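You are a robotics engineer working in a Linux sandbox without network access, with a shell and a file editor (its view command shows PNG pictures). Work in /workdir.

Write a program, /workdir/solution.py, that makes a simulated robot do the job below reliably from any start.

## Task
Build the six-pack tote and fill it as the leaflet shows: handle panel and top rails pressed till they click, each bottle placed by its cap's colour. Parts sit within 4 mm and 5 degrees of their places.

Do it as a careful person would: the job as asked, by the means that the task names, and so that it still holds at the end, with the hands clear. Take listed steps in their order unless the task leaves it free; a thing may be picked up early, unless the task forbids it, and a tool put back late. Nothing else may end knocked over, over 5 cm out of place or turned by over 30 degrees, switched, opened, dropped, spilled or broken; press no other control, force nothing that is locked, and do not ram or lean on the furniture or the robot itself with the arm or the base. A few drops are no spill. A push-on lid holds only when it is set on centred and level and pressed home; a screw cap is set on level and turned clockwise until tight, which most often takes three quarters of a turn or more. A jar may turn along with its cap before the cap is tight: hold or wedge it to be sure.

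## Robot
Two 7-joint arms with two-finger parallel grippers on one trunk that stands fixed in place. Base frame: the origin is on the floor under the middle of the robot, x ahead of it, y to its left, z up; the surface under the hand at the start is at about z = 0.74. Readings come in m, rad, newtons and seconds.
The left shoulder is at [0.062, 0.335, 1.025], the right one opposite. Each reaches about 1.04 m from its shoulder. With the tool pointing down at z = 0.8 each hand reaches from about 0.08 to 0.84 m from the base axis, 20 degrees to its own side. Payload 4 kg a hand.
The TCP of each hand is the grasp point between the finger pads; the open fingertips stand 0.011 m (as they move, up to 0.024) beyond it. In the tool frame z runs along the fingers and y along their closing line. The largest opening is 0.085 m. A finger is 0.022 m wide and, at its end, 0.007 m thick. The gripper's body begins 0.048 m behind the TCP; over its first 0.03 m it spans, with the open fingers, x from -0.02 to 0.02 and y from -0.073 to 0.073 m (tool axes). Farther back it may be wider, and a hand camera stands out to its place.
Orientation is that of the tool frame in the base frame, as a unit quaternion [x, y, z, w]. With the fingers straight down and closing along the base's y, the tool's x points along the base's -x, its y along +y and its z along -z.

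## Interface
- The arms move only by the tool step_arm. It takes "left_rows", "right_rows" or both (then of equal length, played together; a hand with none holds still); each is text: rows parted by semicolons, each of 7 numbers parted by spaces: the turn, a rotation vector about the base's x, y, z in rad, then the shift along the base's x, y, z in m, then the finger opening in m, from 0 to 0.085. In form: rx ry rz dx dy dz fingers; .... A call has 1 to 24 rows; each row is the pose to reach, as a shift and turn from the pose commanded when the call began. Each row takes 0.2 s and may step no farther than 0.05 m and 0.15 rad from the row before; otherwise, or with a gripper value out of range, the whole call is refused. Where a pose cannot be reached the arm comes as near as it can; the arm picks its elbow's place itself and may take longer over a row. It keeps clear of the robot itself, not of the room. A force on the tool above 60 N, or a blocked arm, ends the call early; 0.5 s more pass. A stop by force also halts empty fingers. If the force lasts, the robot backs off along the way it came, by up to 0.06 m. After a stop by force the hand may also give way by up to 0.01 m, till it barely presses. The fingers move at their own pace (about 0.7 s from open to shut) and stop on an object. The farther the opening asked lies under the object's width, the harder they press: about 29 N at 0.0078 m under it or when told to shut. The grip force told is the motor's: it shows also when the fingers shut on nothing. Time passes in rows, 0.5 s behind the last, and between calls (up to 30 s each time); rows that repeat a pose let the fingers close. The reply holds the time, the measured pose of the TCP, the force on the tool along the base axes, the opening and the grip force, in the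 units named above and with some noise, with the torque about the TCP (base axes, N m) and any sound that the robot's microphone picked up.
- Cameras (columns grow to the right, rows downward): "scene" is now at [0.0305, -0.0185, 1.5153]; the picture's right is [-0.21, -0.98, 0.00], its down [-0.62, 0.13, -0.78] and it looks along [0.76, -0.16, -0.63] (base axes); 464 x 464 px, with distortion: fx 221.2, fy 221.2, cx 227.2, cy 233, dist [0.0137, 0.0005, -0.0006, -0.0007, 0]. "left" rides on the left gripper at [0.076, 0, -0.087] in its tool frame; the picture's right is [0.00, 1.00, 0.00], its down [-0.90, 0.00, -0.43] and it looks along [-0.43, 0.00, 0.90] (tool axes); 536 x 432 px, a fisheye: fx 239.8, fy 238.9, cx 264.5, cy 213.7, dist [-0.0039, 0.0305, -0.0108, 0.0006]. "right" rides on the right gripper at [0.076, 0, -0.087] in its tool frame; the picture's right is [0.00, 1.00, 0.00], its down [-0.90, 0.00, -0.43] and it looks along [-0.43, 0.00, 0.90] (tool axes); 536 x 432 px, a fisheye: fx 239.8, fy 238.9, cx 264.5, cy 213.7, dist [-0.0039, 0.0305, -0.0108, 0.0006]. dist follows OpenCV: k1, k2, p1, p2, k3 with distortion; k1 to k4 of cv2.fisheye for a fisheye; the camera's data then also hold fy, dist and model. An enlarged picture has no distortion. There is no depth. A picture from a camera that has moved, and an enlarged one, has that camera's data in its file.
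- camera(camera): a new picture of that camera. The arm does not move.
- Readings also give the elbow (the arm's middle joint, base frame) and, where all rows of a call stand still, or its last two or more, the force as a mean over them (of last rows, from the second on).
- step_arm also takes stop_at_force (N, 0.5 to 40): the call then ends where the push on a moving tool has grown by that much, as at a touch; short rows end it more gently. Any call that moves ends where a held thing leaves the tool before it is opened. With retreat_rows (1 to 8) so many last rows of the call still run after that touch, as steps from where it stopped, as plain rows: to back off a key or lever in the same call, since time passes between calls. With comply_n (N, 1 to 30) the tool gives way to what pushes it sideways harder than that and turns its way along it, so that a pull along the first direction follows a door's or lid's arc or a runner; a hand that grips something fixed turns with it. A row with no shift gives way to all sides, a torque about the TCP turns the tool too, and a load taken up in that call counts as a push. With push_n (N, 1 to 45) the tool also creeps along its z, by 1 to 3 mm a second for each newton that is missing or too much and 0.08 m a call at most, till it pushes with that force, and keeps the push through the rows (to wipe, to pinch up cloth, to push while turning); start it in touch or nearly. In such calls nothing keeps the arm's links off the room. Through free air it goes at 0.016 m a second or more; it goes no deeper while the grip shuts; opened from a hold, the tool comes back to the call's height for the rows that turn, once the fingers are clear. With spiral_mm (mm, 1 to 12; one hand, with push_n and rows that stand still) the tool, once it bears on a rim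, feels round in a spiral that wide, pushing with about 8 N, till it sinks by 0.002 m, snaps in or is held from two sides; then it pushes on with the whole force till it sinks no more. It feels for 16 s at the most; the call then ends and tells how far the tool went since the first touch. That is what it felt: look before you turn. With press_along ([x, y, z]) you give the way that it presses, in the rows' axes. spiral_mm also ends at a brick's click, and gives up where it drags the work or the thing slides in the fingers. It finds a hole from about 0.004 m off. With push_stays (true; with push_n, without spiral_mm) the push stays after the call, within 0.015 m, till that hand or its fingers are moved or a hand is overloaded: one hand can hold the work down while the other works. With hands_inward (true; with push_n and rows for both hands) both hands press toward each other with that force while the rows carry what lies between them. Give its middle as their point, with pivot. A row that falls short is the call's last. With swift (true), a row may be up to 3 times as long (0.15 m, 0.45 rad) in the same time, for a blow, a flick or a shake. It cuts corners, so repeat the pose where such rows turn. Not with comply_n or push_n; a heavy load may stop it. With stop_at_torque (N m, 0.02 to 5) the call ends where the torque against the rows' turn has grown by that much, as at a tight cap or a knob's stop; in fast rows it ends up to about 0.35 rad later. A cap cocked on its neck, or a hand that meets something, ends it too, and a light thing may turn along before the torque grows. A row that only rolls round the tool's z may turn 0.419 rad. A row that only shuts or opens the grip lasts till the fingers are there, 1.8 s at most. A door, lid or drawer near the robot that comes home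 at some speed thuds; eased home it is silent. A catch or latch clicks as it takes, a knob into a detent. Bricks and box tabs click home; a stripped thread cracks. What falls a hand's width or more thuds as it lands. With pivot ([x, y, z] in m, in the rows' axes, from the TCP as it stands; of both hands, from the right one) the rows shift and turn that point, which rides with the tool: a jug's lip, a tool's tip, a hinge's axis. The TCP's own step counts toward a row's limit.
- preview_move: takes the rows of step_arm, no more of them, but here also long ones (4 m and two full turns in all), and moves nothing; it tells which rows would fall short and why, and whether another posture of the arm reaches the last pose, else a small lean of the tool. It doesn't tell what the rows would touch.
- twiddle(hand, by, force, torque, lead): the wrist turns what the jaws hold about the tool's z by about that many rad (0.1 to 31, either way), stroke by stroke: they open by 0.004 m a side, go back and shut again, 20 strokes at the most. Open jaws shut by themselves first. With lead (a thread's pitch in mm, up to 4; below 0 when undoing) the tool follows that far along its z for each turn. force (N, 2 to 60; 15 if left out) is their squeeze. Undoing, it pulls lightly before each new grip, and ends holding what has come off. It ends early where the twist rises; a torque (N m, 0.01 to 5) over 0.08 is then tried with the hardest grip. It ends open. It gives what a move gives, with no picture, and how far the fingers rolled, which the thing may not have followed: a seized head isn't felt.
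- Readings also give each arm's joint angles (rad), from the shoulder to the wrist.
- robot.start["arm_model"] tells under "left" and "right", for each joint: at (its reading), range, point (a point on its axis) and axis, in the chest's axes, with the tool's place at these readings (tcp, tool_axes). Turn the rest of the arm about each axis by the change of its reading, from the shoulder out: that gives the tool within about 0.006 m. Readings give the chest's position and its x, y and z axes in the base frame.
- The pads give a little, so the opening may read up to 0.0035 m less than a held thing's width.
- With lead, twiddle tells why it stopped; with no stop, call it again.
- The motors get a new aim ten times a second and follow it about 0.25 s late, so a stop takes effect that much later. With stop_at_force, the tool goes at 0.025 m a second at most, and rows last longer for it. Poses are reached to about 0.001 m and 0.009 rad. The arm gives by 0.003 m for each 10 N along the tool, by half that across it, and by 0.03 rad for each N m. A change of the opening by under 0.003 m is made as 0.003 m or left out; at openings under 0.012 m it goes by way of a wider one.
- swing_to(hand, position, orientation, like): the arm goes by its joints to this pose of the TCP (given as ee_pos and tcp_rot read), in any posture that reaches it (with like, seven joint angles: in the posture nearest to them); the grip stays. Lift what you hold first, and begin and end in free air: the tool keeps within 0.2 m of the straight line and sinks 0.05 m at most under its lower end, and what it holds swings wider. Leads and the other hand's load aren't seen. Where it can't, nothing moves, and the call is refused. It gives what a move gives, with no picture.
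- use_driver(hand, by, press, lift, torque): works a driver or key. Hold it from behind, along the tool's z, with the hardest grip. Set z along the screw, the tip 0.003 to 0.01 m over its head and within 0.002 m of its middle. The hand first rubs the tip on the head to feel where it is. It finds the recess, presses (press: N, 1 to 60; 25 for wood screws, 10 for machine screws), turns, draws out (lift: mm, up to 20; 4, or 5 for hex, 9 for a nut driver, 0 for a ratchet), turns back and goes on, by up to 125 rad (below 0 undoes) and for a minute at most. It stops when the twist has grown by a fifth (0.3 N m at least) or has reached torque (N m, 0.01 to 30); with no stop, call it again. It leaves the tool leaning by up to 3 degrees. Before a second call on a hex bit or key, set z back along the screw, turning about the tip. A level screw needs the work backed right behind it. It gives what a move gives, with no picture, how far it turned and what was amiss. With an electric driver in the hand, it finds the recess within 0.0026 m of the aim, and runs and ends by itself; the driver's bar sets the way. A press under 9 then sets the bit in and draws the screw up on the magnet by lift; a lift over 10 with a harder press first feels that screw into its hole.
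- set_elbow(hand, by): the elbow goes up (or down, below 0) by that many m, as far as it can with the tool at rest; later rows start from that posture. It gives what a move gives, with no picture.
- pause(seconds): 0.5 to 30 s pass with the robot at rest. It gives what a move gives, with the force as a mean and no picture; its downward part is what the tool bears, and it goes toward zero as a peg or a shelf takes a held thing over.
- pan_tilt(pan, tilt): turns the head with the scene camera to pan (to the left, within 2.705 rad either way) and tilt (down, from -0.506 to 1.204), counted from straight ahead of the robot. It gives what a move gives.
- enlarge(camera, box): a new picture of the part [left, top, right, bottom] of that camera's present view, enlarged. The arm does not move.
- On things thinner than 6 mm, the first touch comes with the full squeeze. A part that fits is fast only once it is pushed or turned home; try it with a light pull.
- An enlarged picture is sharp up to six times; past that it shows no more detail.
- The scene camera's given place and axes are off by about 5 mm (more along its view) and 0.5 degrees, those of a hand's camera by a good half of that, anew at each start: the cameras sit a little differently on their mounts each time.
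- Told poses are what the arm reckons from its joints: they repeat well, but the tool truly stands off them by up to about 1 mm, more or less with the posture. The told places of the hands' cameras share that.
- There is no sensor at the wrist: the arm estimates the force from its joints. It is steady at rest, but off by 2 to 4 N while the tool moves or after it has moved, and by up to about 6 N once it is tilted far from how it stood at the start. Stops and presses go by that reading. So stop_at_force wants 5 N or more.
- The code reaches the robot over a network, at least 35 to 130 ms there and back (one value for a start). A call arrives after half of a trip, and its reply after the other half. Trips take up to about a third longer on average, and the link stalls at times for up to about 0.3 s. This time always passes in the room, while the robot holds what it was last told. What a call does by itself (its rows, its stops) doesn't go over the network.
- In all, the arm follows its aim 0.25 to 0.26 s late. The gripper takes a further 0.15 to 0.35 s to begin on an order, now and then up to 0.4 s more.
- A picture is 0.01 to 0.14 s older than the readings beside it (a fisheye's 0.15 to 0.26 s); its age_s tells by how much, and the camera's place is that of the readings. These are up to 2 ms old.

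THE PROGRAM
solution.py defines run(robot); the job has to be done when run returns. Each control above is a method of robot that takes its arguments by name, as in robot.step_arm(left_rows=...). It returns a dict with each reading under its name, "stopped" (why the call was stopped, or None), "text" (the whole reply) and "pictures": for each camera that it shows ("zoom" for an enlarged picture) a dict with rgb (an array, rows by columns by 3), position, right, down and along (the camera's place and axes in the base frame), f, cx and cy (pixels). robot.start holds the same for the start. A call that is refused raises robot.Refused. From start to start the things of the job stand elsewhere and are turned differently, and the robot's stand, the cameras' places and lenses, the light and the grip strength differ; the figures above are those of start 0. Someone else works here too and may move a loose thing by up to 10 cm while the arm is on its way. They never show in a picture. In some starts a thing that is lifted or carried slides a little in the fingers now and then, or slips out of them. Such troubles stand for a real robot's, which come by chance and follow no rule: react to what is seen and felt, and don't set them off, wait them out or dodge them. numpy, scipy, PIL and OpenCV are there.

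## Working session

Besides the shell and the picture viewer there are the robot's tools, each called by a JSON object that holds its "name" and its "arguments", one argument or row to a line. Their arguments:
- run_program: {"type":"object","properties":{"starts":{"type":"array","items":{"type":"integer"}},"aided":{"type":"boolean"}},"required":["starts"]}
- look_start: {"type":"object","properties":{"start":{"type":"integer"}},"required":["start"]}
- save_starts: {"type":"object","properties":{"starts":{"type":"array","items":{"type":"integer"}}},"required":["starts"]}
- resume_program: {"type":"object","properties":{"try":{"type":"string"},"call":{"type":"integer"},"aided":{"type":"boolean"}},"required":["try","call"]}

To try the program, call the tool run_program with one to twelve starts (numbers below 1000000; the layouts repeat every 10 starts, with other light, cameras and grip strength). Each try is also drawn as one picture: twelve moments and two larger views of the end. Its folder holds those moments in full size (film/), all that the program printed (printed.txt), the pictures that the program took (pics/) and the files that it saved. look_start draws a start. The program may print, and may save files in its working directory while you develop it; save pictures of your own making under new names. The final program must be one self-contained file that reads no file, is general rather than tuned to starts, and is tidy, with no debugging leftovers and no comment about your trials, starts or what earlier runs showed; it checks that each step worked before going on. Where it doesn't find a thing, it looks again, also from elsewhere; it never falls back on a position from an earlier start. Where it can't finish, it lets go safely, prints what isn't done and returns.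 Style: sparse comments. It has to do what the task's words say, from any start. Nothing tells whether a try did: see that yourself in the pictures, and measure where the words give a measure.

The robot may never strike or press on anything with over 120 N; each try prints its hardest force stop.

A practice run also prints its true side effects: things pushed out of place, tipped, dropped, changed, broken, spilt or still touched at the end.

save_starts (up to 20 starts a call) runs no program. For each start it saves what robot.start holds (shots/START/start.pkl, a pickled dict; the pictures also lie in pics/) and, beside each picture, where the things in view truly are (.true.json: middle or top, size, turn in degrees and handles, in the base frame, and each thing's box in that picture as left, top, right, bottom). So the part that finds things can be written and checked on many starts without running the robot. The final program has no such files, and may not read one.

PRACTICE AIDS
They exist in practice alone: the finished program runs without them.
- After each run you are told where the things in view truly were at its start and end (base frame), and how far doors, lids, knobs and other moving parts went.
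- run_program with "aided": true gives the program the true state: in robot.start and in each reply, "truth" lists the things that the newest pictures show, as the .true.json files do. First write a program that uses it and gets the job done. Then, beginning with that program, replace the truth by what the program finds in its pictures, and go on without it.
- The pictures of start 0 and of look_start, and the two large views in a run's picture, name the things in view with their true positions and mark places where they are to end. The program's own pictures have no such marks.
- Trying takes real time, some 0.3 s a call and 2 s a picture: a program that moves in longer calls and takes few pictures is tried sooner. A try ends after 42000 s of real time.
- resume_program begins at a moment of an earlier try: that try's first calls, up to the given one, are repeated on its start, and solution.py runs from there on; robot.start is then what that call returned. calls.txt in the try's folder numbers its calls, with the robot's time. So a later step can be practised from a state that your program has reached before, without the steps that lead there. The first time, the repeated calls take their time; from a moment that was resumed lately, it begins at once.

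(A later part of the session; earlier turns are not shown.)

View /tmp/m0.png

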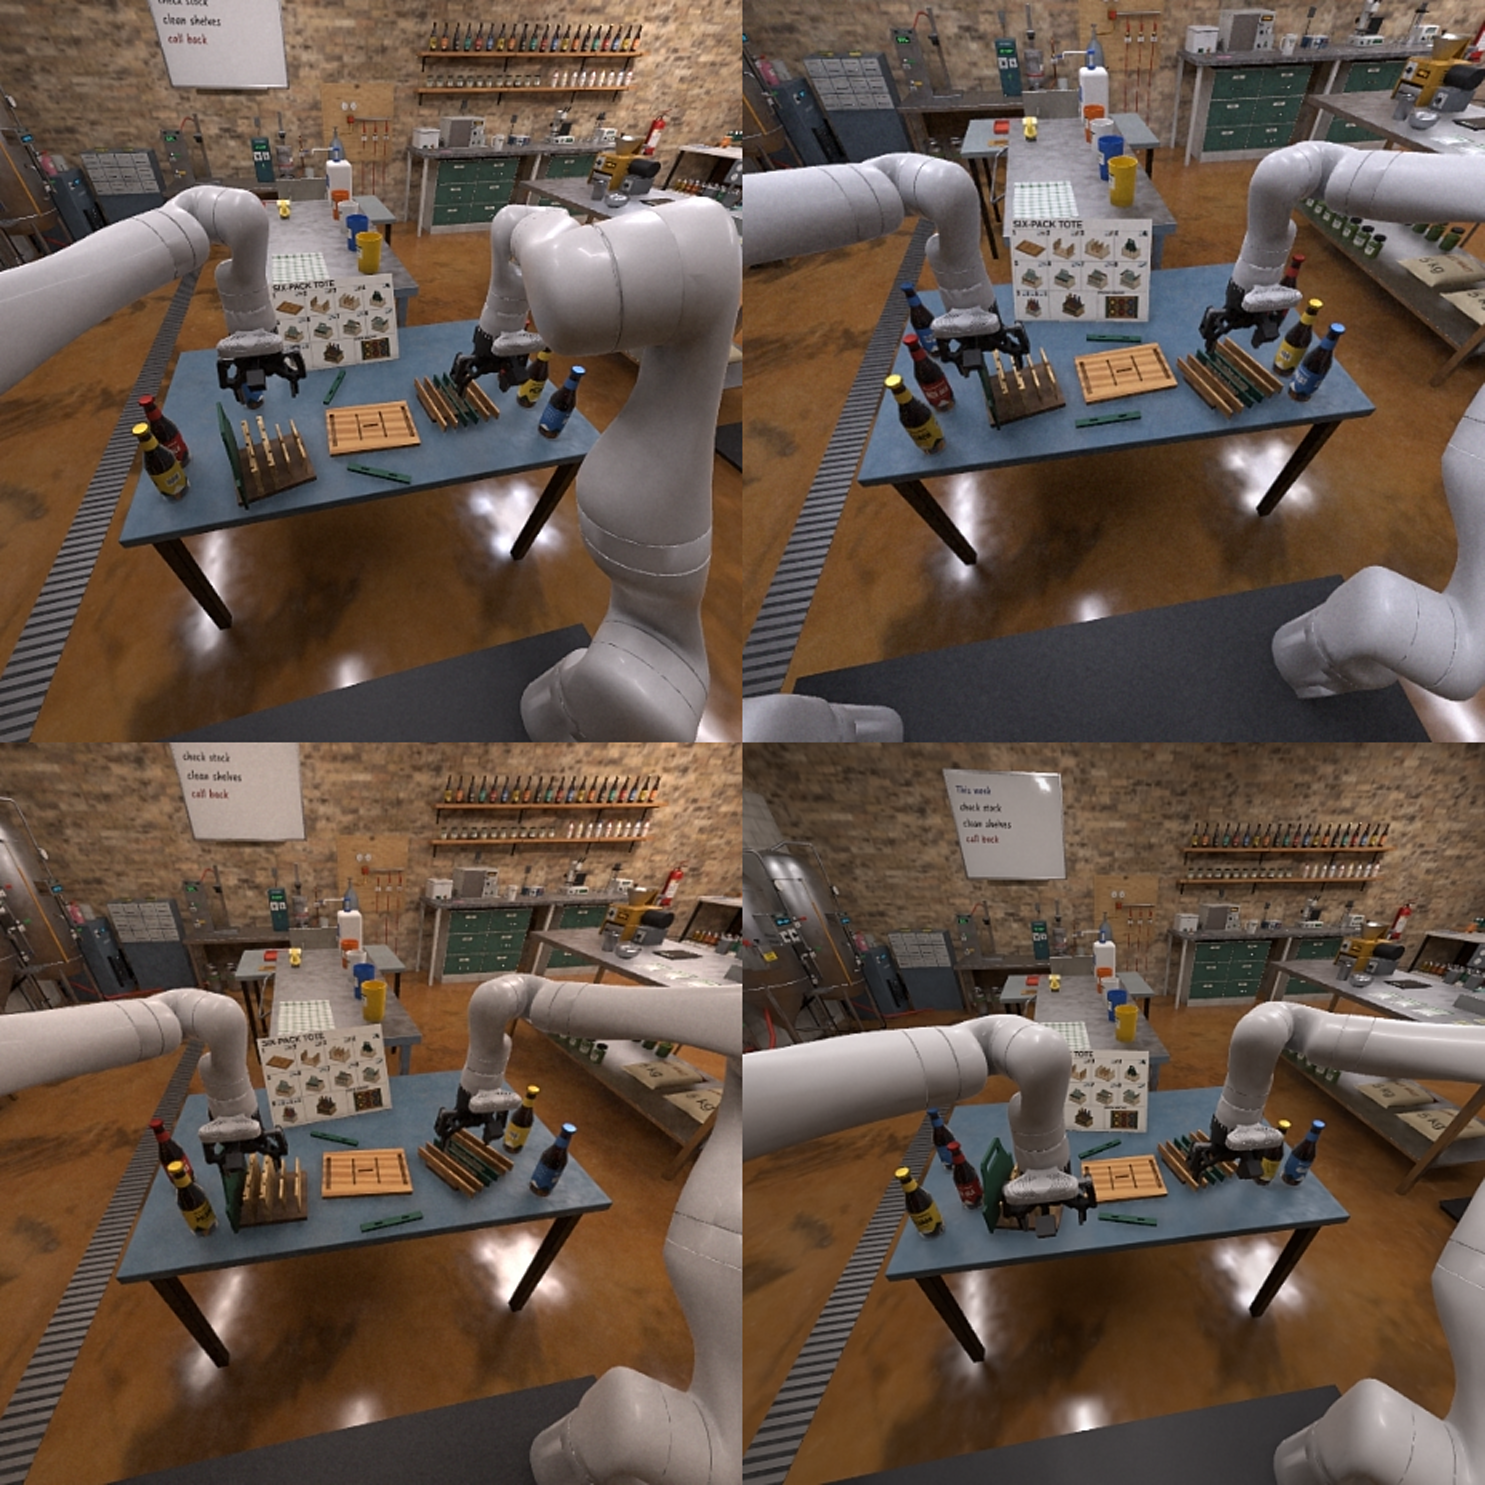

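```bash
cd /workdir; cat > solution.py <<'EOF'
import numpy as np, cv2
def save(name, r, cam):
    cv2.imwrite(name+'.png', r['pictures'][cam]['rgb'][..., ::-1])
def run(robot):
    r = robot.enlarge(camera='scene', box=[168, 130, 264, 226])
    print(r['text']); print({k:(v if k!='rgb' else v.shape) for k,v in r['pictures']['zoom'].items()})
    save('leaf', r, 'zoom')
    for i,(x,y) in enumerate([(172,130),(212,130),(172,165),(212,165)]):
        r = robot.enlarge(camera='scene', box=[x, y, x+48, y+48]); save('leaf%d'%i, r, 'zoom')
    r = robot.enlarge(camera='scene', box=[200, 195, 290, 285]); save('floor', r, 'zoom')
    r = robot.enlarge(camera='scene', box=[265, 185, 355, 275]); save('slats', r, 'zoom')
    r = robot.step_arm(left_rows='0 0 0 0 0 0.03 0.085; 0 0 0 0 0 0.06 0.085')
    print(r['text']); print(r.keys(), r['pictures'].keys())
    r = robot.camera(camera='left'); print(r['text']); print(r.keys())
    r = robot.enlarge(camera='left', box=[200, 100, 400, 300]); save('lz', r, 'zoom')
    print({k:(v if k!='rgb' else v.shape) for k,v in r['pictures']['zoom'].items()})
    print(dir(robot))
EOF
```

```text
(no output)
```

{"name": "run_program", "arguments": {
  "starts": [1],
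  "aided": true
}}

```text
start 1: the program ran to its end; ended at 2 s after 10 calls; force stops 0; side effects: none; picture: runs/002_start1/film.png
truly, at the start (base frame, m): tote floor middle [0.719, -0.164, 0.748], turned -85.0 degrees; end panel middle [0.69, 0.112, 0.806], turned -78.0 degrees; cross divider middle [0.705, 0.038, 0.787], turned 12.0 degrees; end panel middle [0.682, 0.149, 0.806], turned -78.0 degrees; cross divider middle [0.697, 0.075, 0.787], turned 12.0 degrees; plain slat middle [0.622, -0.354, 0.762], turned 20.0 degrees; plain slat middle [0.634, -0.386, 0.762], turned 20.0 degrees; name slat middle [0.646, -0.418, 0.762], turned 20.0 degrees; name slat middle [0.657, -0.45, 0.762], turned 20.0 degrees; plain slat middle [0.669, -0.482, 0.762], turned 20.0 degrees; plain slat middle [0.681, -0.514, 0.762], turned 20.0 degrees; yellow-capped bottle middle [0.569, 0.32, 0.853], turned -101.0 degrees; red-capped bottle middle [0.689, 0.312, 0.853], turned -66.0 degrees; blue-capped bottle middle [0.895, 0.358, 0.853], turned 170.0 degrees; yellow-capped bottle middle [0.664, -0.604, 0.853], turned 84.0 degrees; red-capped bottle middle [0.862, -0.667, 0.853], turned 110.0 degrees
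truly, at the end (base frame, m): tote floor middle [0.719, -0.164, 0.748], turned -85.0 degrees; end panel middle [0.69, 0.112, 0.806], turned -78.0 degrees; cross divider middle [0.705, 0.038, 0.787], turned 12.0 degrees; end panel middle [0.682, 0.149, 0.806], turned -78.0 degrees; cross divider middle [0.697, 0.075, 0.787], turned 12.0 degrees; plain slat middle [0.622, -0.354, 0.762], turned 20.0 degrees; plain slat middle [0.634, -0.386, 0.762], turned 20.0 degrees; name slat middle [0.646, -0.418, 0.762], turned 20.0 degrees; name slat middle [0.657, -0.45, 0.762], turned 20.0 degrees; plain slat middle [0.669, -0.482, 0.762], turned 20.0 degrees; plain slat middle [0.681, -0.514, 0.762], turned 20.0 degrees; yellow-capped bottle middle [0.569, 0.32, 0.853], turned -101.0 degrees; red-capped bottle middle [0.689, 0.312, 0.853], turned -66.0 degrees; blue-capped bottle middle [0.895, 0.358, 0.853], turned 170.0 degrees; yellow-capped bottle middle [0.664, -0.604, 0.853], turned 84.0 degrees; red-capped bottle middle [0.862, -0.667, 0.853], turned 110.0 degrees
4.84 times; it has an f, cx and cy of its own
{'position': array([ 0.0251, -0.0136,  1.5037]), 'right': array([-0.1662, -0.9861,  0.    ]), 'down': array([-0.7188,  0.1212, -0.6846]), 'along': array([ 0.675 , -0.1138, -0.729 ]), 'f': 1129.3, 'cx': 285.7, 'cy': 497.3, 'age_s': 0.029, 'rgb': (464, 464, 3)}
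t: 2.1
left_ee_pos: [0.529, 0.1246, 1.0698]
left_tcp_rot: [0.0, 1.0, 0.0, -0.001]
left_ft_force: [-1.7, -0.2, -0.3]
left_ft_torque: [-0.09, -0.36, 0.11]
left_gripper_width: 0.0853
left_grasp_force: 0.1
left_joint angles: [0.082, 0.564, -0.635, 1.117, 0.321, 1.555, 2.498]
left_elbow: [0.2822, 0.3181, 1.3821]
right_ee_pos: [0.5277, -0.3384, 0.9994]
right_tcp_rot: [0.002, 1.0, 0.001, 0.0]
right_ft_force: [-0.4, 0.3, -0.2]
right_ft_torque: [0.0, -0.04, 0.02]
right_gripper_width: 0.0853
right_grasp_force: 0.1
right_joint angles: [-0.663, 0.686, -1.173, 1.456, 0.632, 1.414, 2.616]
right_elbow: [0.261, -0.4993, 1.3542]
left joints allow a turn about the tool's z of: [0.873, -6.109]
chest position: [0.0001, -0.0, 1.0248]
chest axes: [[1.0, 0.0, -0.0001], [0.0, 1.0, 0.0], [0.0001, 0.0, 1.0]]
head pan, tilt: [-0.168, 0.817]
dict_keys(['stopped', 'text', 't', 'left_ee_pos', 'left_tcp_rot', 'left_ft_force', 'left_ft_torque', 'left_gripper_width', 'left_grasp_force', 'left_joint angles', 'left_elbow', 'right_ee_pos', 'right_tcp_rot', 'right_ft_force', 'right_ft_torque', 'right_gripper_width', 'right_grasp_force', 'right_joint angles', 'right_elbow', "left joints allow a turn about the tool's z of", 'chest position', 'chest axes', 'head pan, tilt', 'truth', 'pictures']) dict_keys([])
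taken
dict_keys(['stopped', 'text', 'taken', 'truth', 'pictures'])
{'position': array([0.4525, 0.1244, 1.1562]), 'right': array([-1.1e-03,  1.0e+00, -1.0e-04]), 'down': array([0.9029, 0.001 , 0.4298]), 'along': array([ 4.298e-01,  3.000e-04, -9.029e-01]), 'f': 532.0, 'cx': 163.4, 'cy': 309.6, 'age_s': 0.186, 'rgb': (536, 536, 3)}
['Refused', '__class__', '__copy__', '__deepcopy__', '__delattr__', '__dict__', '__dir__', '__doc__', '__eq__', '__firstlineno__', '__format__', '__ge__', '__getattr__', '__getattribute__', '__getstate__', '__gt__', '__hash__', '__init__', '__init_subclass__', '__le__', '__lt__', '__module__', '__ne__', '__new__', '__reduce__', '__reduce_ex__', '__repr__', '__setattr__', '__sizeof__', '__static_attributes__', '__str__', '__subclasshook__', '__weakref__', '_answer', '_n', 'start']
```

```bash
cd /workdir; ls -R runs/002_start1; cat runs/002_start1/calls.txt; cat runs/002_start1/printed.txt | head -20; ls . pics
```

```text
runs/002_start1:
calls.txt
film
film.png
floor.png
leaf.png
leaf0.png
leaf1.png
leaf2.png
leaf3.png
lz.png
pics
printed.txt
slats.png
solution.py

runs/002_start1/film:
00_0s.png
01_0s.png
02_0s.png
03_0s.png
04_0s.png
05_0s.png
06_2s.png
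07_2s.png
08_2s.png
09_2s.png
10_2s.png
11_2s.png

runs/002_start1/pics:
000_left.json
000_left.png
000_right.json
000_right.png
000_scene.json
000_scene.png
001_zoom.json
001_zoom.png
002_zoom.json
002_zoom.png
003_zoom.json
003_zoom.png
004_zoom.json
004_zoom.png
005_zoom.json
005_zoom.png
006_zoom.json
006_zoom.png
007_zoom.json
007_zoom.png
009_left.json
009_left.png
010_zoom.json
010_zoom.png
1 0.1 s enlarge
2 0.4 s enlarge
3 0.5 s enlarge
4 0.7 s enlarge
5 0.8 s enlarge
6 0.9 s enlarge
7 1.1 s enlarge
8 2.1 s step_arm
9 2.2 s camera
10 2.4 s enlarge
4.84 times; it has an f, cx and cy of its own
{'position': array([ 0.0251, -0.0136,  1.5037]), 'right': array([-0.1662, -0.9861,  0.    ]), 'down': array([-0.7188,  0.1212, -0.6846]), 'along': array([ 0.675 , -0.1138, -0.729 ]), 'f': 1129.3, 'cx': 285.7, 'cy': 497.3, 'age_s': 0.029, 'rgb': (464, 464, 3)}
t: 2.1
left_ee_pos: [0.529, 0.1246, 1.0698]
left_tcp_rot: [0.0, 1.0, 0.0, -0.001]
left_ft_force: [-1.7, -0.2, -0.3]
left_ft_torque: [-0.09, -0.36, 0.11]
left_gripper_width: 0.0853
left_grasp_force: 0.1
left_joint angles: [0.082, 0.564, -0.635, 1.117, 0.321, 1.555, 2.498]
left_elbow: [0.2822, 0.3181, 1.3821]
right_ee_pos: [0.5277, -0.3384, 0.9994]
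right_tcp_rot: [0.002, 1.0, 0.001, 0.0]
right_ft_force: [-0.4, 0.3, -0.2]
right_ft_torque: [0.0, -0.04, 0.02]
right_gripper_width: 0.0853
right_grasp_force: 0.1
right_joint angles: [-0.663, 0.686, -1.173, 1.456, 0.632, 1.414, 2.616]
right_elbow: [0.261, -0.4993, 1.3542]
left joints allow a turn about the tool's z of: [0.873, -6.109]
.:
pics
runs
shots
solution.py
start0

pics:
```

View /workdir/runs/002_start1/film.png

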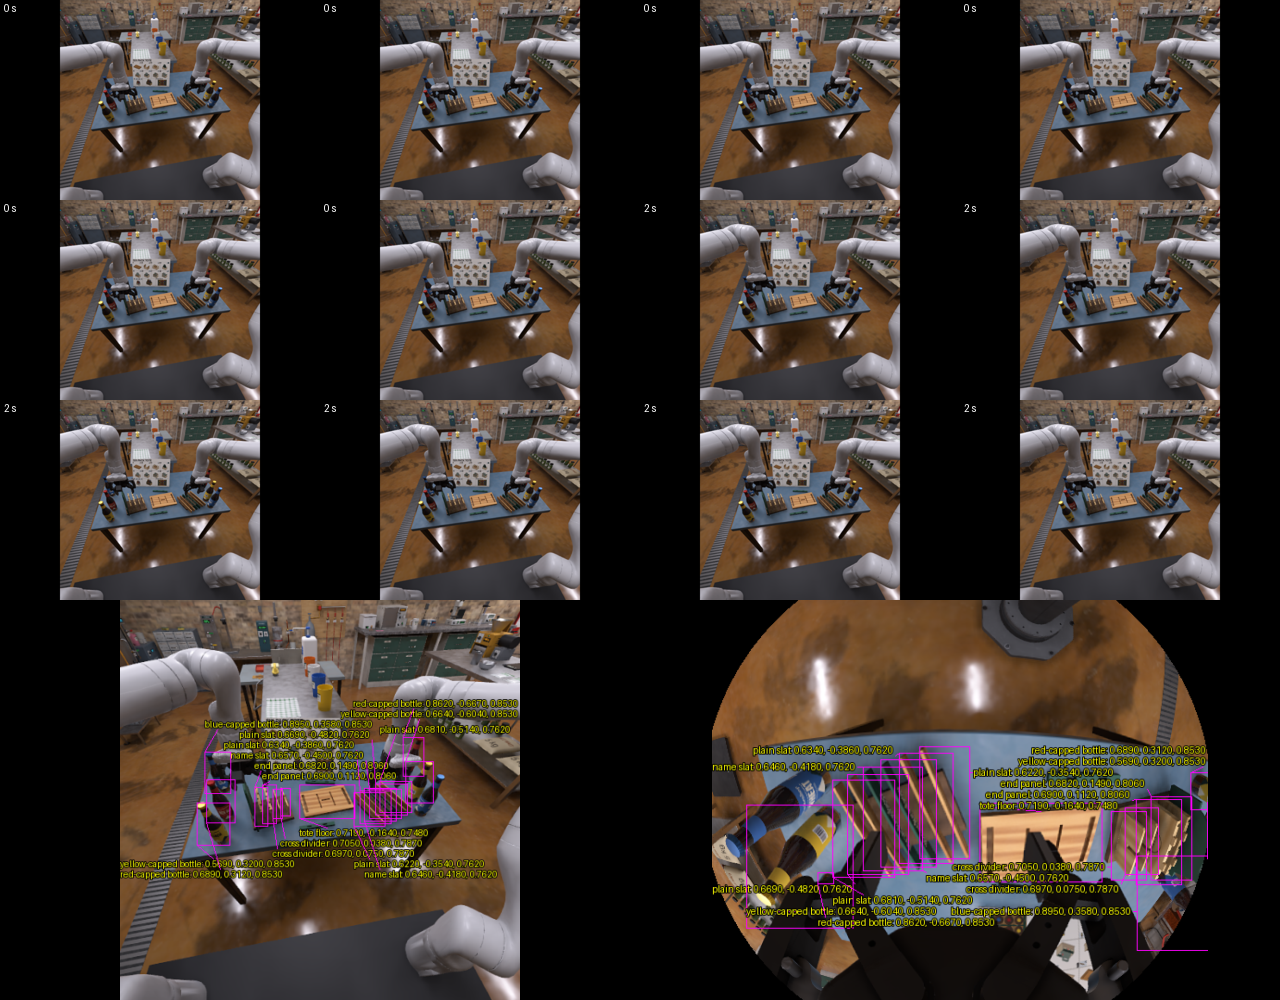

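```bash
cd /workdir/runs/002_start1; python3 -c "
import cv2,numpy as np
r=lambda n:cv2.imread(n+'.png')
a=np.vstack([np.hstack([r('leaf0'),r('leaf1')]),np.hstack([r('leaf2'),r('leaf3')])])
cv2.imwrite('/tmp/a.png',cv2.resize(a,None,fx=1.5,fy=1.5,interpolation=cv2.INTER_CUBIC))
a=np.vstack([np.hstack([r('leaf'),r('floor')]),np.hstack([r('slats'),cv2.resize(r('lz'),(464,464))])])
cv2.imwrite('/tmp/b.png',cv2.resize(a,None,fx=1.5,fy=1.5,interpolation=cv2.INTER_CUBIC))
"
```

```text
(no output)
```

View /tmp/a.png

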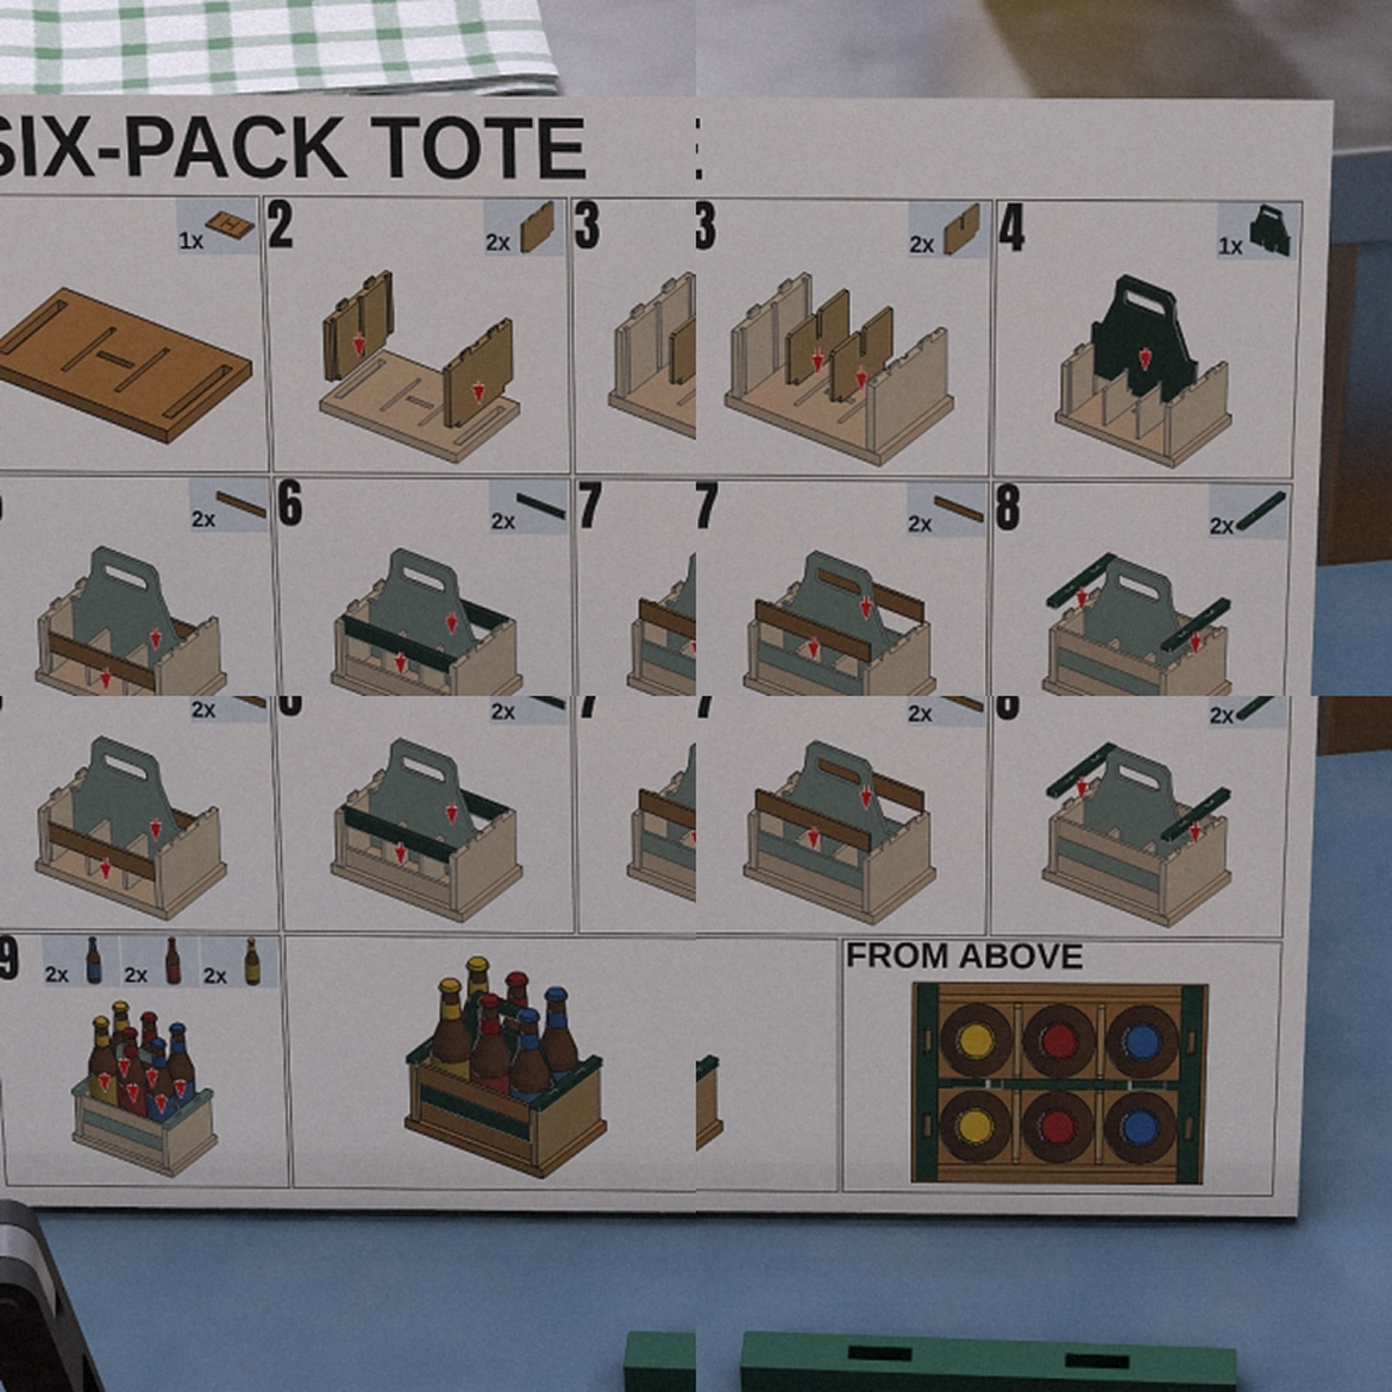

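View /tmp/b.png

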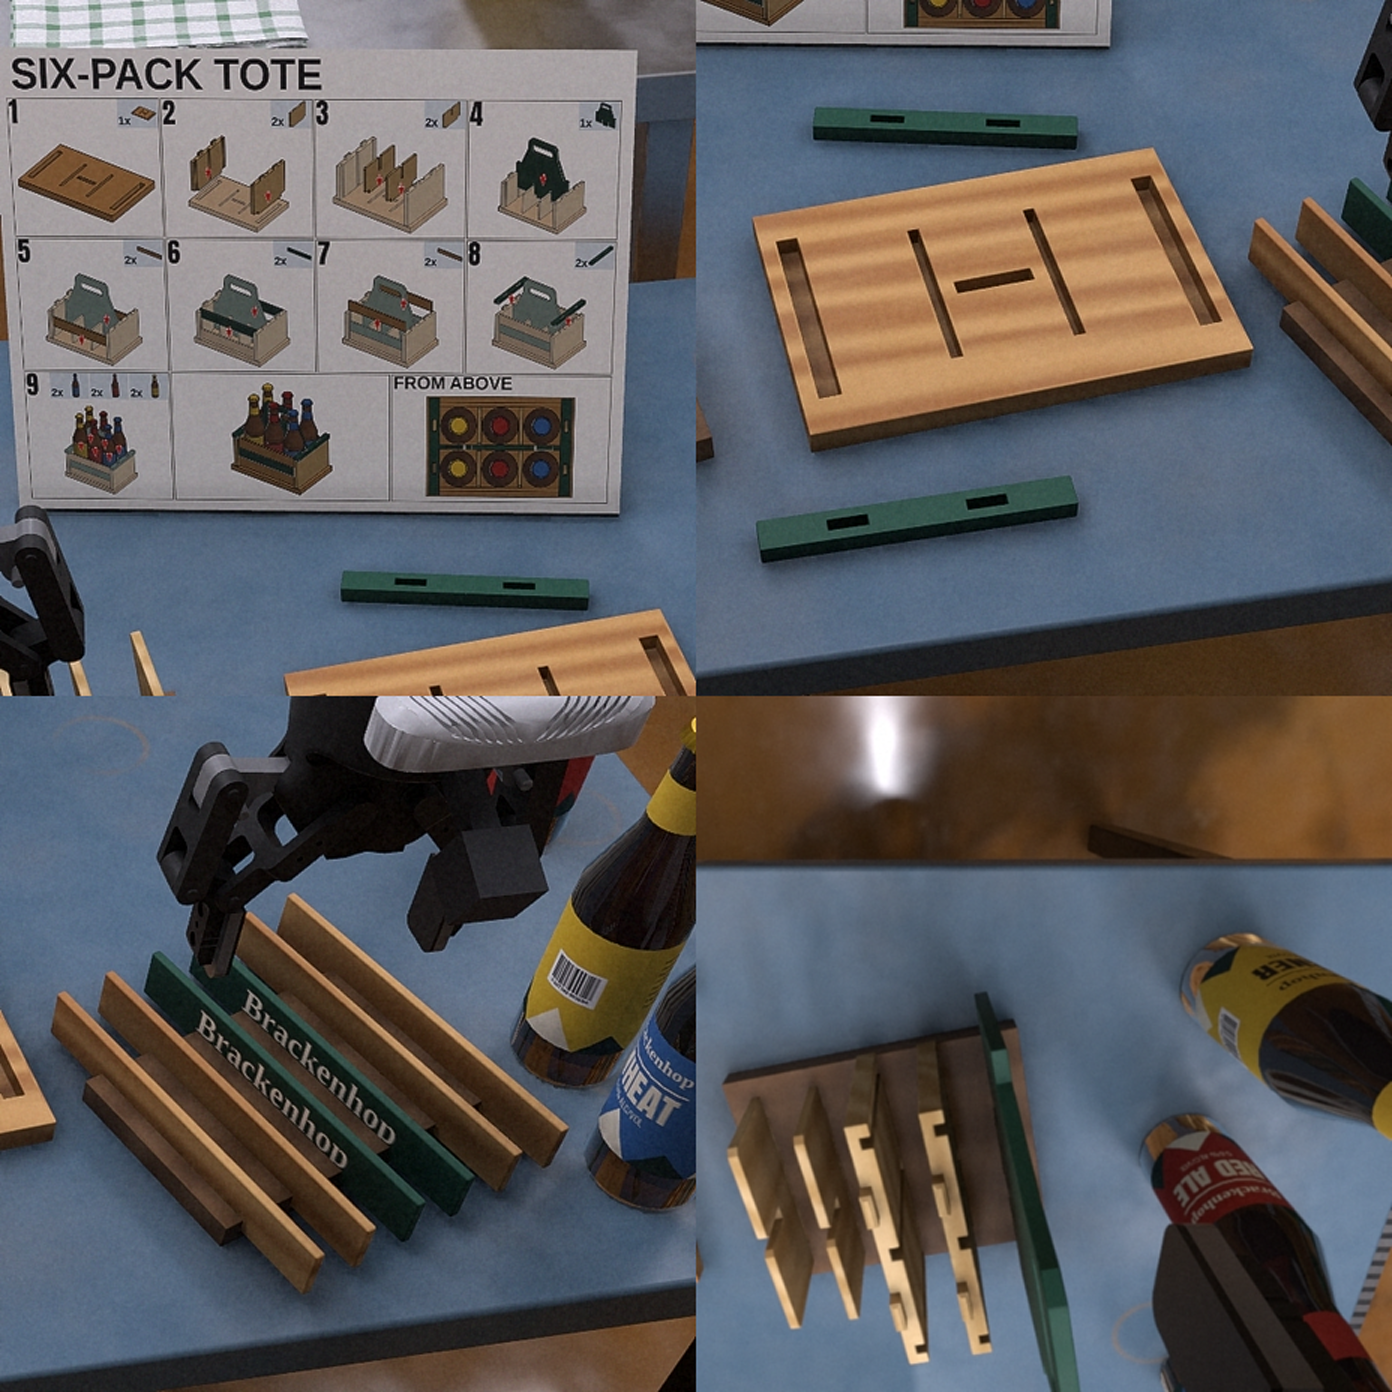

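```bash
mkdir -p /workdir/dev; cd /workdir/dev; cat > base0.py <<'EOF'
import numpy as np, cv2, pickle
from scipy.spatial.transform import Rotation as Rot
rad = np.radians
def rz(a): return Rot.from_euler('z', a, degrees=True).as_matrix()
def ry(a): return Rot.from_euler('y', a, degrees=True).as_matrix()
def rx(a): return Rot.from_euler('x', a, degrees=True).as_matrix()
def toolR(yaw=0, tilt=0, roll=0):
    """camera on the far/top side at roll 0; tilt swings the fingers forward"""
    return rz(yaw) @ ry(-tilt) @ np.diag([1., -1, -1]) @ rz(roll)
class Bot:
    def __init__(s, robot):
        s.r = robot; s.last = robot.start; s.grip = {'left': .085, 'right': .085}; s.n = 0
    def pose(s, h):
        return np.array(s.last[h+'_ee_pos']), Rot.from_quat(s.last[h+'_tcp_rot']).as_matrix()
    def step(s, **k):
        s.last = s.r.step_arm(**k); return s.last
    def move(s, h, p=None, R=None, g=None, v=.045, w=.14, hold=0, **k):
        p0, R0 = s.pose(h)
        p = p0 if p is None else np.array(p, float); R = R0 if R is None else R
        if g is not None: s.grip[h] = g
        d = p-p0; rv = Rot.from_matrix(R @ R0.T).as_rotvec()
        n = int(max(1, np.ceil(np.linalg.norm(d)/v), np.ceil(np.linalg.norm(rv)/w)))
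        i = 0
        while i < n:
            m = min(24-hold, n-i)
            js = list(range(1, m+1)) + [m]*hold
            rows = ';'.join(' '.join('%.5f' % x for x in [*(rv*j/n), *(d*j/n), s.grip[h]]) for j in js)
            r = s.step(**{h+'_rows': rows}, **k); i += m
            if r['stopped']: print('STOP', r['stopped']); break
        p1, R1 = s.pose(h)
        print('%s t=%.1f err' % (h, r['t']), np.round((p1-p)*1000, 1), np.round(np.degrees(Rot.from_matrix(R1@R.T).as_rotvec()), 2), 'F', r[h+'_ft_force'], 'w', r[h+'_gripper_width'], r[h+'_grasp_force'], 'q', r[h+'_joint angles'])
        return r
    def swing(s, h, p, R, **k):
        try:
            s.last = s.r.swing_to(hand=h, position=list(map(float, p)), orientation=list(map(float, Rot.from_matrix(R).as_quat())), **k)
        except s.r.Refused as e:
            print('REFUSED', e); return
        print('swing', h, s.last['t'], s.last[h+'_ee_pos'], s.last[h+'_joint angles'], s.last['stopped'])
    def shot(s, cam, name, box=None):
        r = s.r.camera(camera=cam) if box is None else s.r.enlarge(camera=cam, box=[int(b) for b in box])
        pic = r['pictures'][cam if box is None else 'zoom']
        pickle.dump(dict(pic=pic, truth=r.get('truth'), state={k: v for k, v in s.last.items() if k not in ('pictures', 'truth')}, cam=cam, box=box), open(name+'.pkl', 'wb'))
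        return r
EOF
cat > ex1.py <<'EOF'
def run(robot):
    b = Bot(robot)
    b.move('left', [0.45, 0.2, 1.08], toolR(0, 0, 90))
    b.move('left', [0.55, 0.15, 1.08], toolR(0, 25, 0))
    b.move('right', [0.45, -0.35, 1.08], toolR(0, 0, 90))
    b.move('right', [0.6, -0.164, 0.98], toolR(0, 25, 0))
    b.shot('right', 'floor_full')
    r = b.shot('right', 'floor_z', [164, 60, 364, 260]); print(r['truth'])
    b.move('right', [0.68, -0.164, 0.88], toolR(5, 25, 0))
    b.shot('right', 'floor2_full')
    b.shot('right', 'floor2_z', [114, 0, 414, 300])
    b.move('right', [0.5, -0.164, 0.88], toolR(0, 25, 0))
    b.shot('right', 'rail_full')
    r = b.shot('right', 'rail_z', [164, 60, 364, 260]); print(r['truth'])
    b.move('right', [0.5, -0.164, 1.0], toolR(0, 25, 0))
    b.move('right', [0.62, -0.43, 1.0], toolR(20, 25, 0))
    b.shot('right', 'slats_full')
    b.shot('right', 'slats_z', [164, 60, 364, 260])
    b.move('right', [0.5, -0.3, 1.05], toolR(20, 25, 0))
    b.move('left', [0.65, 0.11, 1.03], toolR(12, 25, 0))
    b.shot('left', 'rack_full')
    r = b.shot('left', 'rack_z', [164, 60, 364, 260]); print(r['truth'])
    b.move('left', [0.45, 0.2, 1.1], toolR(0, 25, 0))
    b.move('right', [0.7, -0.15, 0.95], toolR(70, 75, 0))
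    b.shot('right', 'side_full')
    b.shot('right', 'side_z', [164, 60, 364, 260])
    b.move('right', [0.5, -0.3, 1.05], toolR(20, 25, 0))
    b.move('left', [0.48, 0.07, 0.85], toolR(12, 75, 0))
    b.shot('left', 'front_full')
    b.shot('left', 'front_z', [164, 60, 364, 260])
    b.shot('scene', 'scene')
    print(b.last['text'])
EOF
cat base0.py ex1.py > ../solution.py
```

```text
(no output)
```

{"name": "run_program", "arguments": {
  "starts": [1],
  "aided": true
}}

```text
start 1: the program ran to its end; ended at 32 s after 29 calls; force stops 0; side effects: none; picture: runs/003_start1/film.png
truly, at the start (base frame, m): tote floor middle [0.719, -0.164, 0.748], turned -85.0 degrees; end panel middle [0.69, 0.112, 0.806], turned -78.0 degrees; cross divider middle [0.705, 0.038, 0.787], turned 12.0 degrees; end panel middle [0.682, 0.149, 0.806], turned -78.0 degrees; cross divider middle [0.697, 0.075, 0.787], turned 12.0 degrees; plain slat middle [0.622, -0.354, 0.762], turned 20.0 degrees; plain slat middle [0.634, -0.386, 0.762], turned 20.0 degrees; name slat middle [0.646, -0.418, 0.762], turned 20.0 degrees; name slat middle [0.657, -0.45, 0.762], turned 20.0 degrees; plain slat middle [0.669, -0.482, 0.762], turned 20.0 degrees; plain slat middle [0.681, -0.514, 0.762], turned 20.0 degrees; yellow-capped bottle middle [0.569, 0.32, 0.853], turned -101.0 degrees; red-capped bottle middle [0.689, 0.312, 0.853], turned -66.0 degrees; blue-capped bottle middle [0.895, 0.358, 0.853], turned 170.0 degrees; yellow-capped bottle middle [0.664, -0.604, 0.853], turned 84.0 degrees; red-capped bottle middle [0.862, -0.667, 0.853], turned 110.0 degrees
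truly, at the end (base frame, m): tote floor middle [0.719, -0.164, 0.748], turned -85.0 degrees; end panel middle [0.69, 0.112, 0.806], turned -78.0 degrees; cross divider middle [0.705, 0.038, 0.787], turned 12.0 degrees; end panel middle [0.682, 0.149, 0.806], turned -78.0 degrees; cross divider middle [0.697, 0.075, 0.787], turned 12.0 degrees; plain slat middle [0.622, -0.354, 0.762], turned 20.0 degrees; plain slat middle [0.634, -0.386, 0.762], turned 20.0 degrees; name slat middle [0.646, -0.418, 0.762], turned 20.0 degrees; name slat middle [0.657, -0.45, 0.762], turned 20.0 degrees; plain slat middle [0.669, -0.482, 0.762], turned 20.0 degrees; plain slat middle [0.681, -0.514, 0.762], turned 20.0 degrees; yellow-capped bottle middle [0.569, 0.32, 0.853], turned -101.0 degrees; red-capped bottle middle [0.689, 0.312, 0.853], turned -66.0 degrees; blue-capped bottle middle [0.895, 0.358, 0.853], turned 170.0 degrees; yellow-capped bottle middle [0.664, -0.604, 0.853], turned 84.0 degrees; red-capped bottle middle [0.862, -0.667, 0.853], turned 110.0 degrees
 'size': [0.215, 0.006, 0.032], 'yaw': 20.0, 'tilt': 0, 'foot_top_z': [0.746, 0.778]}, {'name': 'plain slat', 'centre': [0.669, -0.482, 0.762], 'size': [0.215, 0.006, 0.032], 'yaw': 20.0, 'tilt': 0, 'foot_top_z': [0.746, 0.778]}, {'name': 'plain slat', 'centre': [0.681, -0.514, 0.762], 'size': [0.215, 0.006, 0.032], 'yaw': 20.0, 'tilt': 0, 'foot_top_z': [0.746, 0.778]}, {'name': 'yellow-capped bottle', 'centre': [0.569, 0.32, 0.853], 'size': [0.061, 0.061, 0.226], 'yaw': -101.0, 'tilt': 0, 'foot_top_z': [0.74, 0.966]}, {'name': 'red-capped bottle', 'centre': [0.689, 0.312, 0.853], 'size': [0.061, 0.061, 0.226], 'yaw': -66.0, 'tilt': 0, 'foot_top_z': [0.74, 0.966]}, {'name': 'blue-capped bottle', 'centre': [0.895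, 0.358, 0.853], 'size': [0.061, 0.061, 0.226], 'yaw': 170.0, 'tilt': 0, 'foot_top_z': [0.74, 0.966]}, {'name': 'yellow-capped bottle', 'centre': [0.664, -0.604, 0.853], 'size': [0.061, 0.061, 0.226], 'yaw': 84.0, 'tilt': 0, 'foot_top_z': [0.74, 0.966]}, {'name': 'red-capped bottle', 'centre': [0.862, -0.667, 0.853], 'size': [0.061, 0.061, 0.226], 'yaw': 110.0, 'tilt': 0, 'foot_top_z': [0.74, 0.966]}]
left t=18.5 err [ 0.6 -0.3  0.2] [ 0.14  0.04 -0.09] F [-0.8, 0.3, -0.3] w 0.0853 0.0 q [0.401, -0.038, -0.058, 1.817, 0.225, 0.981, -0.548]
right t=23.7 err [ 0.  -0.4 -1.2] [ 0.2  -0.19 -0.14] F [-2.0, 1.3, 2.3] w 0.0853 0.1 q [-0.77, 1.557, -1.517, 1.459, 0.386, 0.562, 1.251]
right t=26.4 err [-0.6  0.4  0.9] [ 0.05 -0.1   0.07] F [0.1, 0.4, 0.0] w 0.0853 0.0 q [-1.077, 0.183, -1.173, 1.861, 0.063, 0.787, 0.262]
left t=31.2 err [-1.1  0.1 -0.2] [-0.12  0.1  -0.36] F [-2.1, -0.4, 1.3] w 0.0853 0.0 q [0.763, 1.157, -0.585, 2.152, 1.89, 1.84, -3.06]
t: 31.2
left_ee_pos: [0.4789, 0.0701, 0.8498]
left_tcp_rot: [0.79, 0.081, 0.605, -0.061]
left_ft_force: [-2.1, -0.4, 1.3]
left_ft_torque: [0.25, -0.31, -0.28]
left_gripper_width: 0.0853
left_grasp_force: 0.0
left_joint angles: [0.763, 1.157, -0.585, 2.152, 1.89, 1.84, -3.06]
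left_elbow: [0.342, 0.0689, 1.1971]
right_ee_pos: [0.4996, -0.2991, 1.0511]
right_tcp_rot: [0.961, 0.172, 0.213, -0.038]
right_ft_force: [1.1, 0.2, 0.6]
right_ft_torque: [0.13, 0.21, -0.05]
right_gripper_width: 0.0853
right_grasp_force: 0.1
right_joint angles: [-1.07, 0.187, -1.171, 1.857, 0.068, 0.792, 0.258]
right_elbow: [0.087, -0.398, 1.4389]
left joints allow a turn about the tool's z of: [6.283, 0.0]
chest position: [0.0, -0.0, 1.0248]
chest axes: [[1.0, 0.0, 0.0], [0.0, 1.0, 0.0], [0.0, 0.0, 1.0]]
head pan, tilt: [-0.168, 0.817]
```

```bash
cd /workdir/runs/003_start1; grep -v "^\[{" printed.txt | head -20; grep "^\[{" printed.txt | python3 -c "
import sys
for l in sys.stdin: print([t['name'] for t in eval(l)])"
cat > /workdir/dev/mont.py <<'EOF'
import sys,pickle,cv2,numpy as np
def mont(ims,out,cols=2,size=700):
    t=[]
    for im in ims:
        s=size/max(im.shape[:2]); im=cv2.resize(im,None,fx=s,fy=s,interpolation=cv2.INTER_CUBIC if s>1 else cv2.INTER_AREA)
        t.append(im)
    H=max(i.shape[0] for i in t); W=max(i.shape[1] for i in t)
    t=[cv2.copyMakeBorder(i,0,H-i.shape[0],0,W-i.shape[1],cv2.BORDER_CONSTANT) for i in t]
    while len(t)%cols: t.append(t[0]*0)
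    cv2.imwrite(out,np.vstack([np.hstack(t[i:i+cols]) for i in range(0,len(t),cols)]))
def load(n):
    if n.endswith('.png') or n.endswith('.jpg'): return cv2.imread(n)
    return np.ascontiguousarray(pickle.load(open(n+'.pkl','rb'))['pic']['rgb'][...,::-1])
if __name__=='__main__':
    mont([load(n) for n in sys.argv[4:]],sys.argv[1],int(sys.argv[2]),int(sys.argv[3]))
EOF
python3 /workdir/dev/mont.py /tmp/a.png 3 520 floor_full floor_z floor2_z rail_full rail_z slats_z rack_full rack_z side_z front_full front_z scene
```

```text
left t=3.0 err [-0.3  0.4  0.8] [-0.08 -0.08 -0.  ] F [1.0, -1.5, -0.1] w 0.0853 0.1 q [0.072, 0.257, -0.326, 1.464, 0.082, 1.433, 1.171]
left t=6.0 err [ 0.2  0.1 -0.5] [-0.16  0.04  0.2 ] F [0.4, 0.9, 0.9] w 0.0853 0.1 q [0.396, 0.234, -0.08, 1.576, 0.258, 0.953, -0.585]
right t=8.3 err [ 29.7   4.8 -31.6] [  0.08  -0.08 -35.23] F [0.6, -1.6, 1.0] w 0.0853 0.1 q [-0.696, 1.136, -2.073, 1.504, 1.114, 2.049, 3.061]
right t=9.2 err [-120.1 -179.7   66.9] [  27.26   14.23 -122.97] F [-0.4, -1.3, 0.3] w 0.0853 0.1 q [-0.695, 1.136, -2.07, 1.506, 1.112, 2.047, 3.06]
right t=10.2 err [-199.9 -178.8  166.1] [  27.54   15.37 -127.18] F [-1.4, -1.9, 1.0] w 0.0853 0.2 q [-0.696, 1.138, -2.072, 1.517, 1.117, 2.042, 3.061]
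right t=11.4 err [ -20.8 -176.8  165.2] [  27.05   13.55 -121.36] F [0.3, -0.8, 1.1] w 0.0853 0.0 q [-0.686, 1.136, -2.068, 1.52, 1.119, 2.046, 3.07]
right t=12.4 err [ -21.5 -174.6   44.3] [  27.32   13.38 -120.65] F [0.5, -0.5, -0.1] w 0.0853 0.0 q [-0.681, 1.145, -2.082, 1.534, 1.127, 2.051, 3.06]
right t=13.3 err [-142.4   92.6   43.2] [  26.46   19.52 -139.66] F [0.5, -1.2, 0.4] w 0.0853 0.0 q [-0.679, 1.147, -2.084, 1.539, 1.127, 2.049, 3.063]
right t=14.4 err [-22.4 -37.2  -6.9] [  27.1    19.18 -139.49] F [-0.2, -1.7, 0.1] w 0.0853 0.0 q [-0.682, 1.145, -2.086, 1.548, 1.131, 2.044, 3.06]
left t=15.6 err [ 0.4 -0.1 -0.1] [0.13 0.27 0.03] F [-1.9, 1.4, -1.3] w 0.0853 0.0 q [0.489, 0.55, 0.002, 1.255, 0.321, 1.023, -0.82]
left t=18.5 err [ 0.6 -0.3  0.2] [ 0.14  0.04 -0.09] F [-0.8, 0.3, -0.3] w 0.0853 0.0 q [0.401, -0.038, -0.058, 1.817, 0.225, 0.981, -0.548]
right t=23.7 err [ 0.  -0.4 -1.2] [ 0.2  -0.19 -0.14] F [-2.0, 1.3, 2.3] w 0.0853 0.1 q [-0.77, 1.557, -1.517, 1.459, 0.386, 0.562, 1.251]
right t=26.4 err [-0.6  0.4  0.9] [ 0.05 -0.1   0.07] F [0.1, 0.4, 0.0] w 0.0853 0.0 q [-1.077, 0.183, -1.173, 1.861, 0.063, 0.787, 0.262]
left t=31.2 err [-1.1  0.1 -0.2] [-0.12  0.1  -0.36] F [-2.1, -0.4, 1.3] w 0.0853 0.0 q [0.763, 1.157, -0.585, 2.152, 1.89, 1.84, -3.06]
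t: 31.2
left_ee_pos: [0.4789, 0.0701, 0.8498]
left_tcp_rot: [0.79, 0.081, 0.605, -0.061]
left_ft_force: [-2.1, -0.4, 1.3]
left_ft_torque: [0.25, -0.31, -0.28]
left_gripper_width: 0.0853
['tote floor', 'end panel', 'cross divider', 'end panel', 'cross divider', 'plain slat', 'plain slat', 'name slat', 'name slat', 'plain slat', 'plain slat', 'yellow-capped bottle', 'red-capped bottle', 'blue-capped bottle', 'yellow-capped bottle', 'red-capped bottle']
['tote floor', 'end panel', 'cross divider', 'end panel', 'cross divider', 'plain slat', 'plain slat', 'name slat', 'name slat', 'plain slat', 'plain slat', 'yellow-capped bottle', 'red-capped bottle', 'blue-capped bottle', 'yellow-capped bottle', 'red-capped bottle']
['tote floor', 'end panel', 'cross divider', 'end panel', 'cross divider', 'plain slat', 'plain slat', 'name slat', 'name slat', 'plain slat', 'plain slat', 'yellow-capped bottle', 'red-capped bottle', 'blue-capped bottle', 'yellow-capped bottle', 'red-capped bottle']
```

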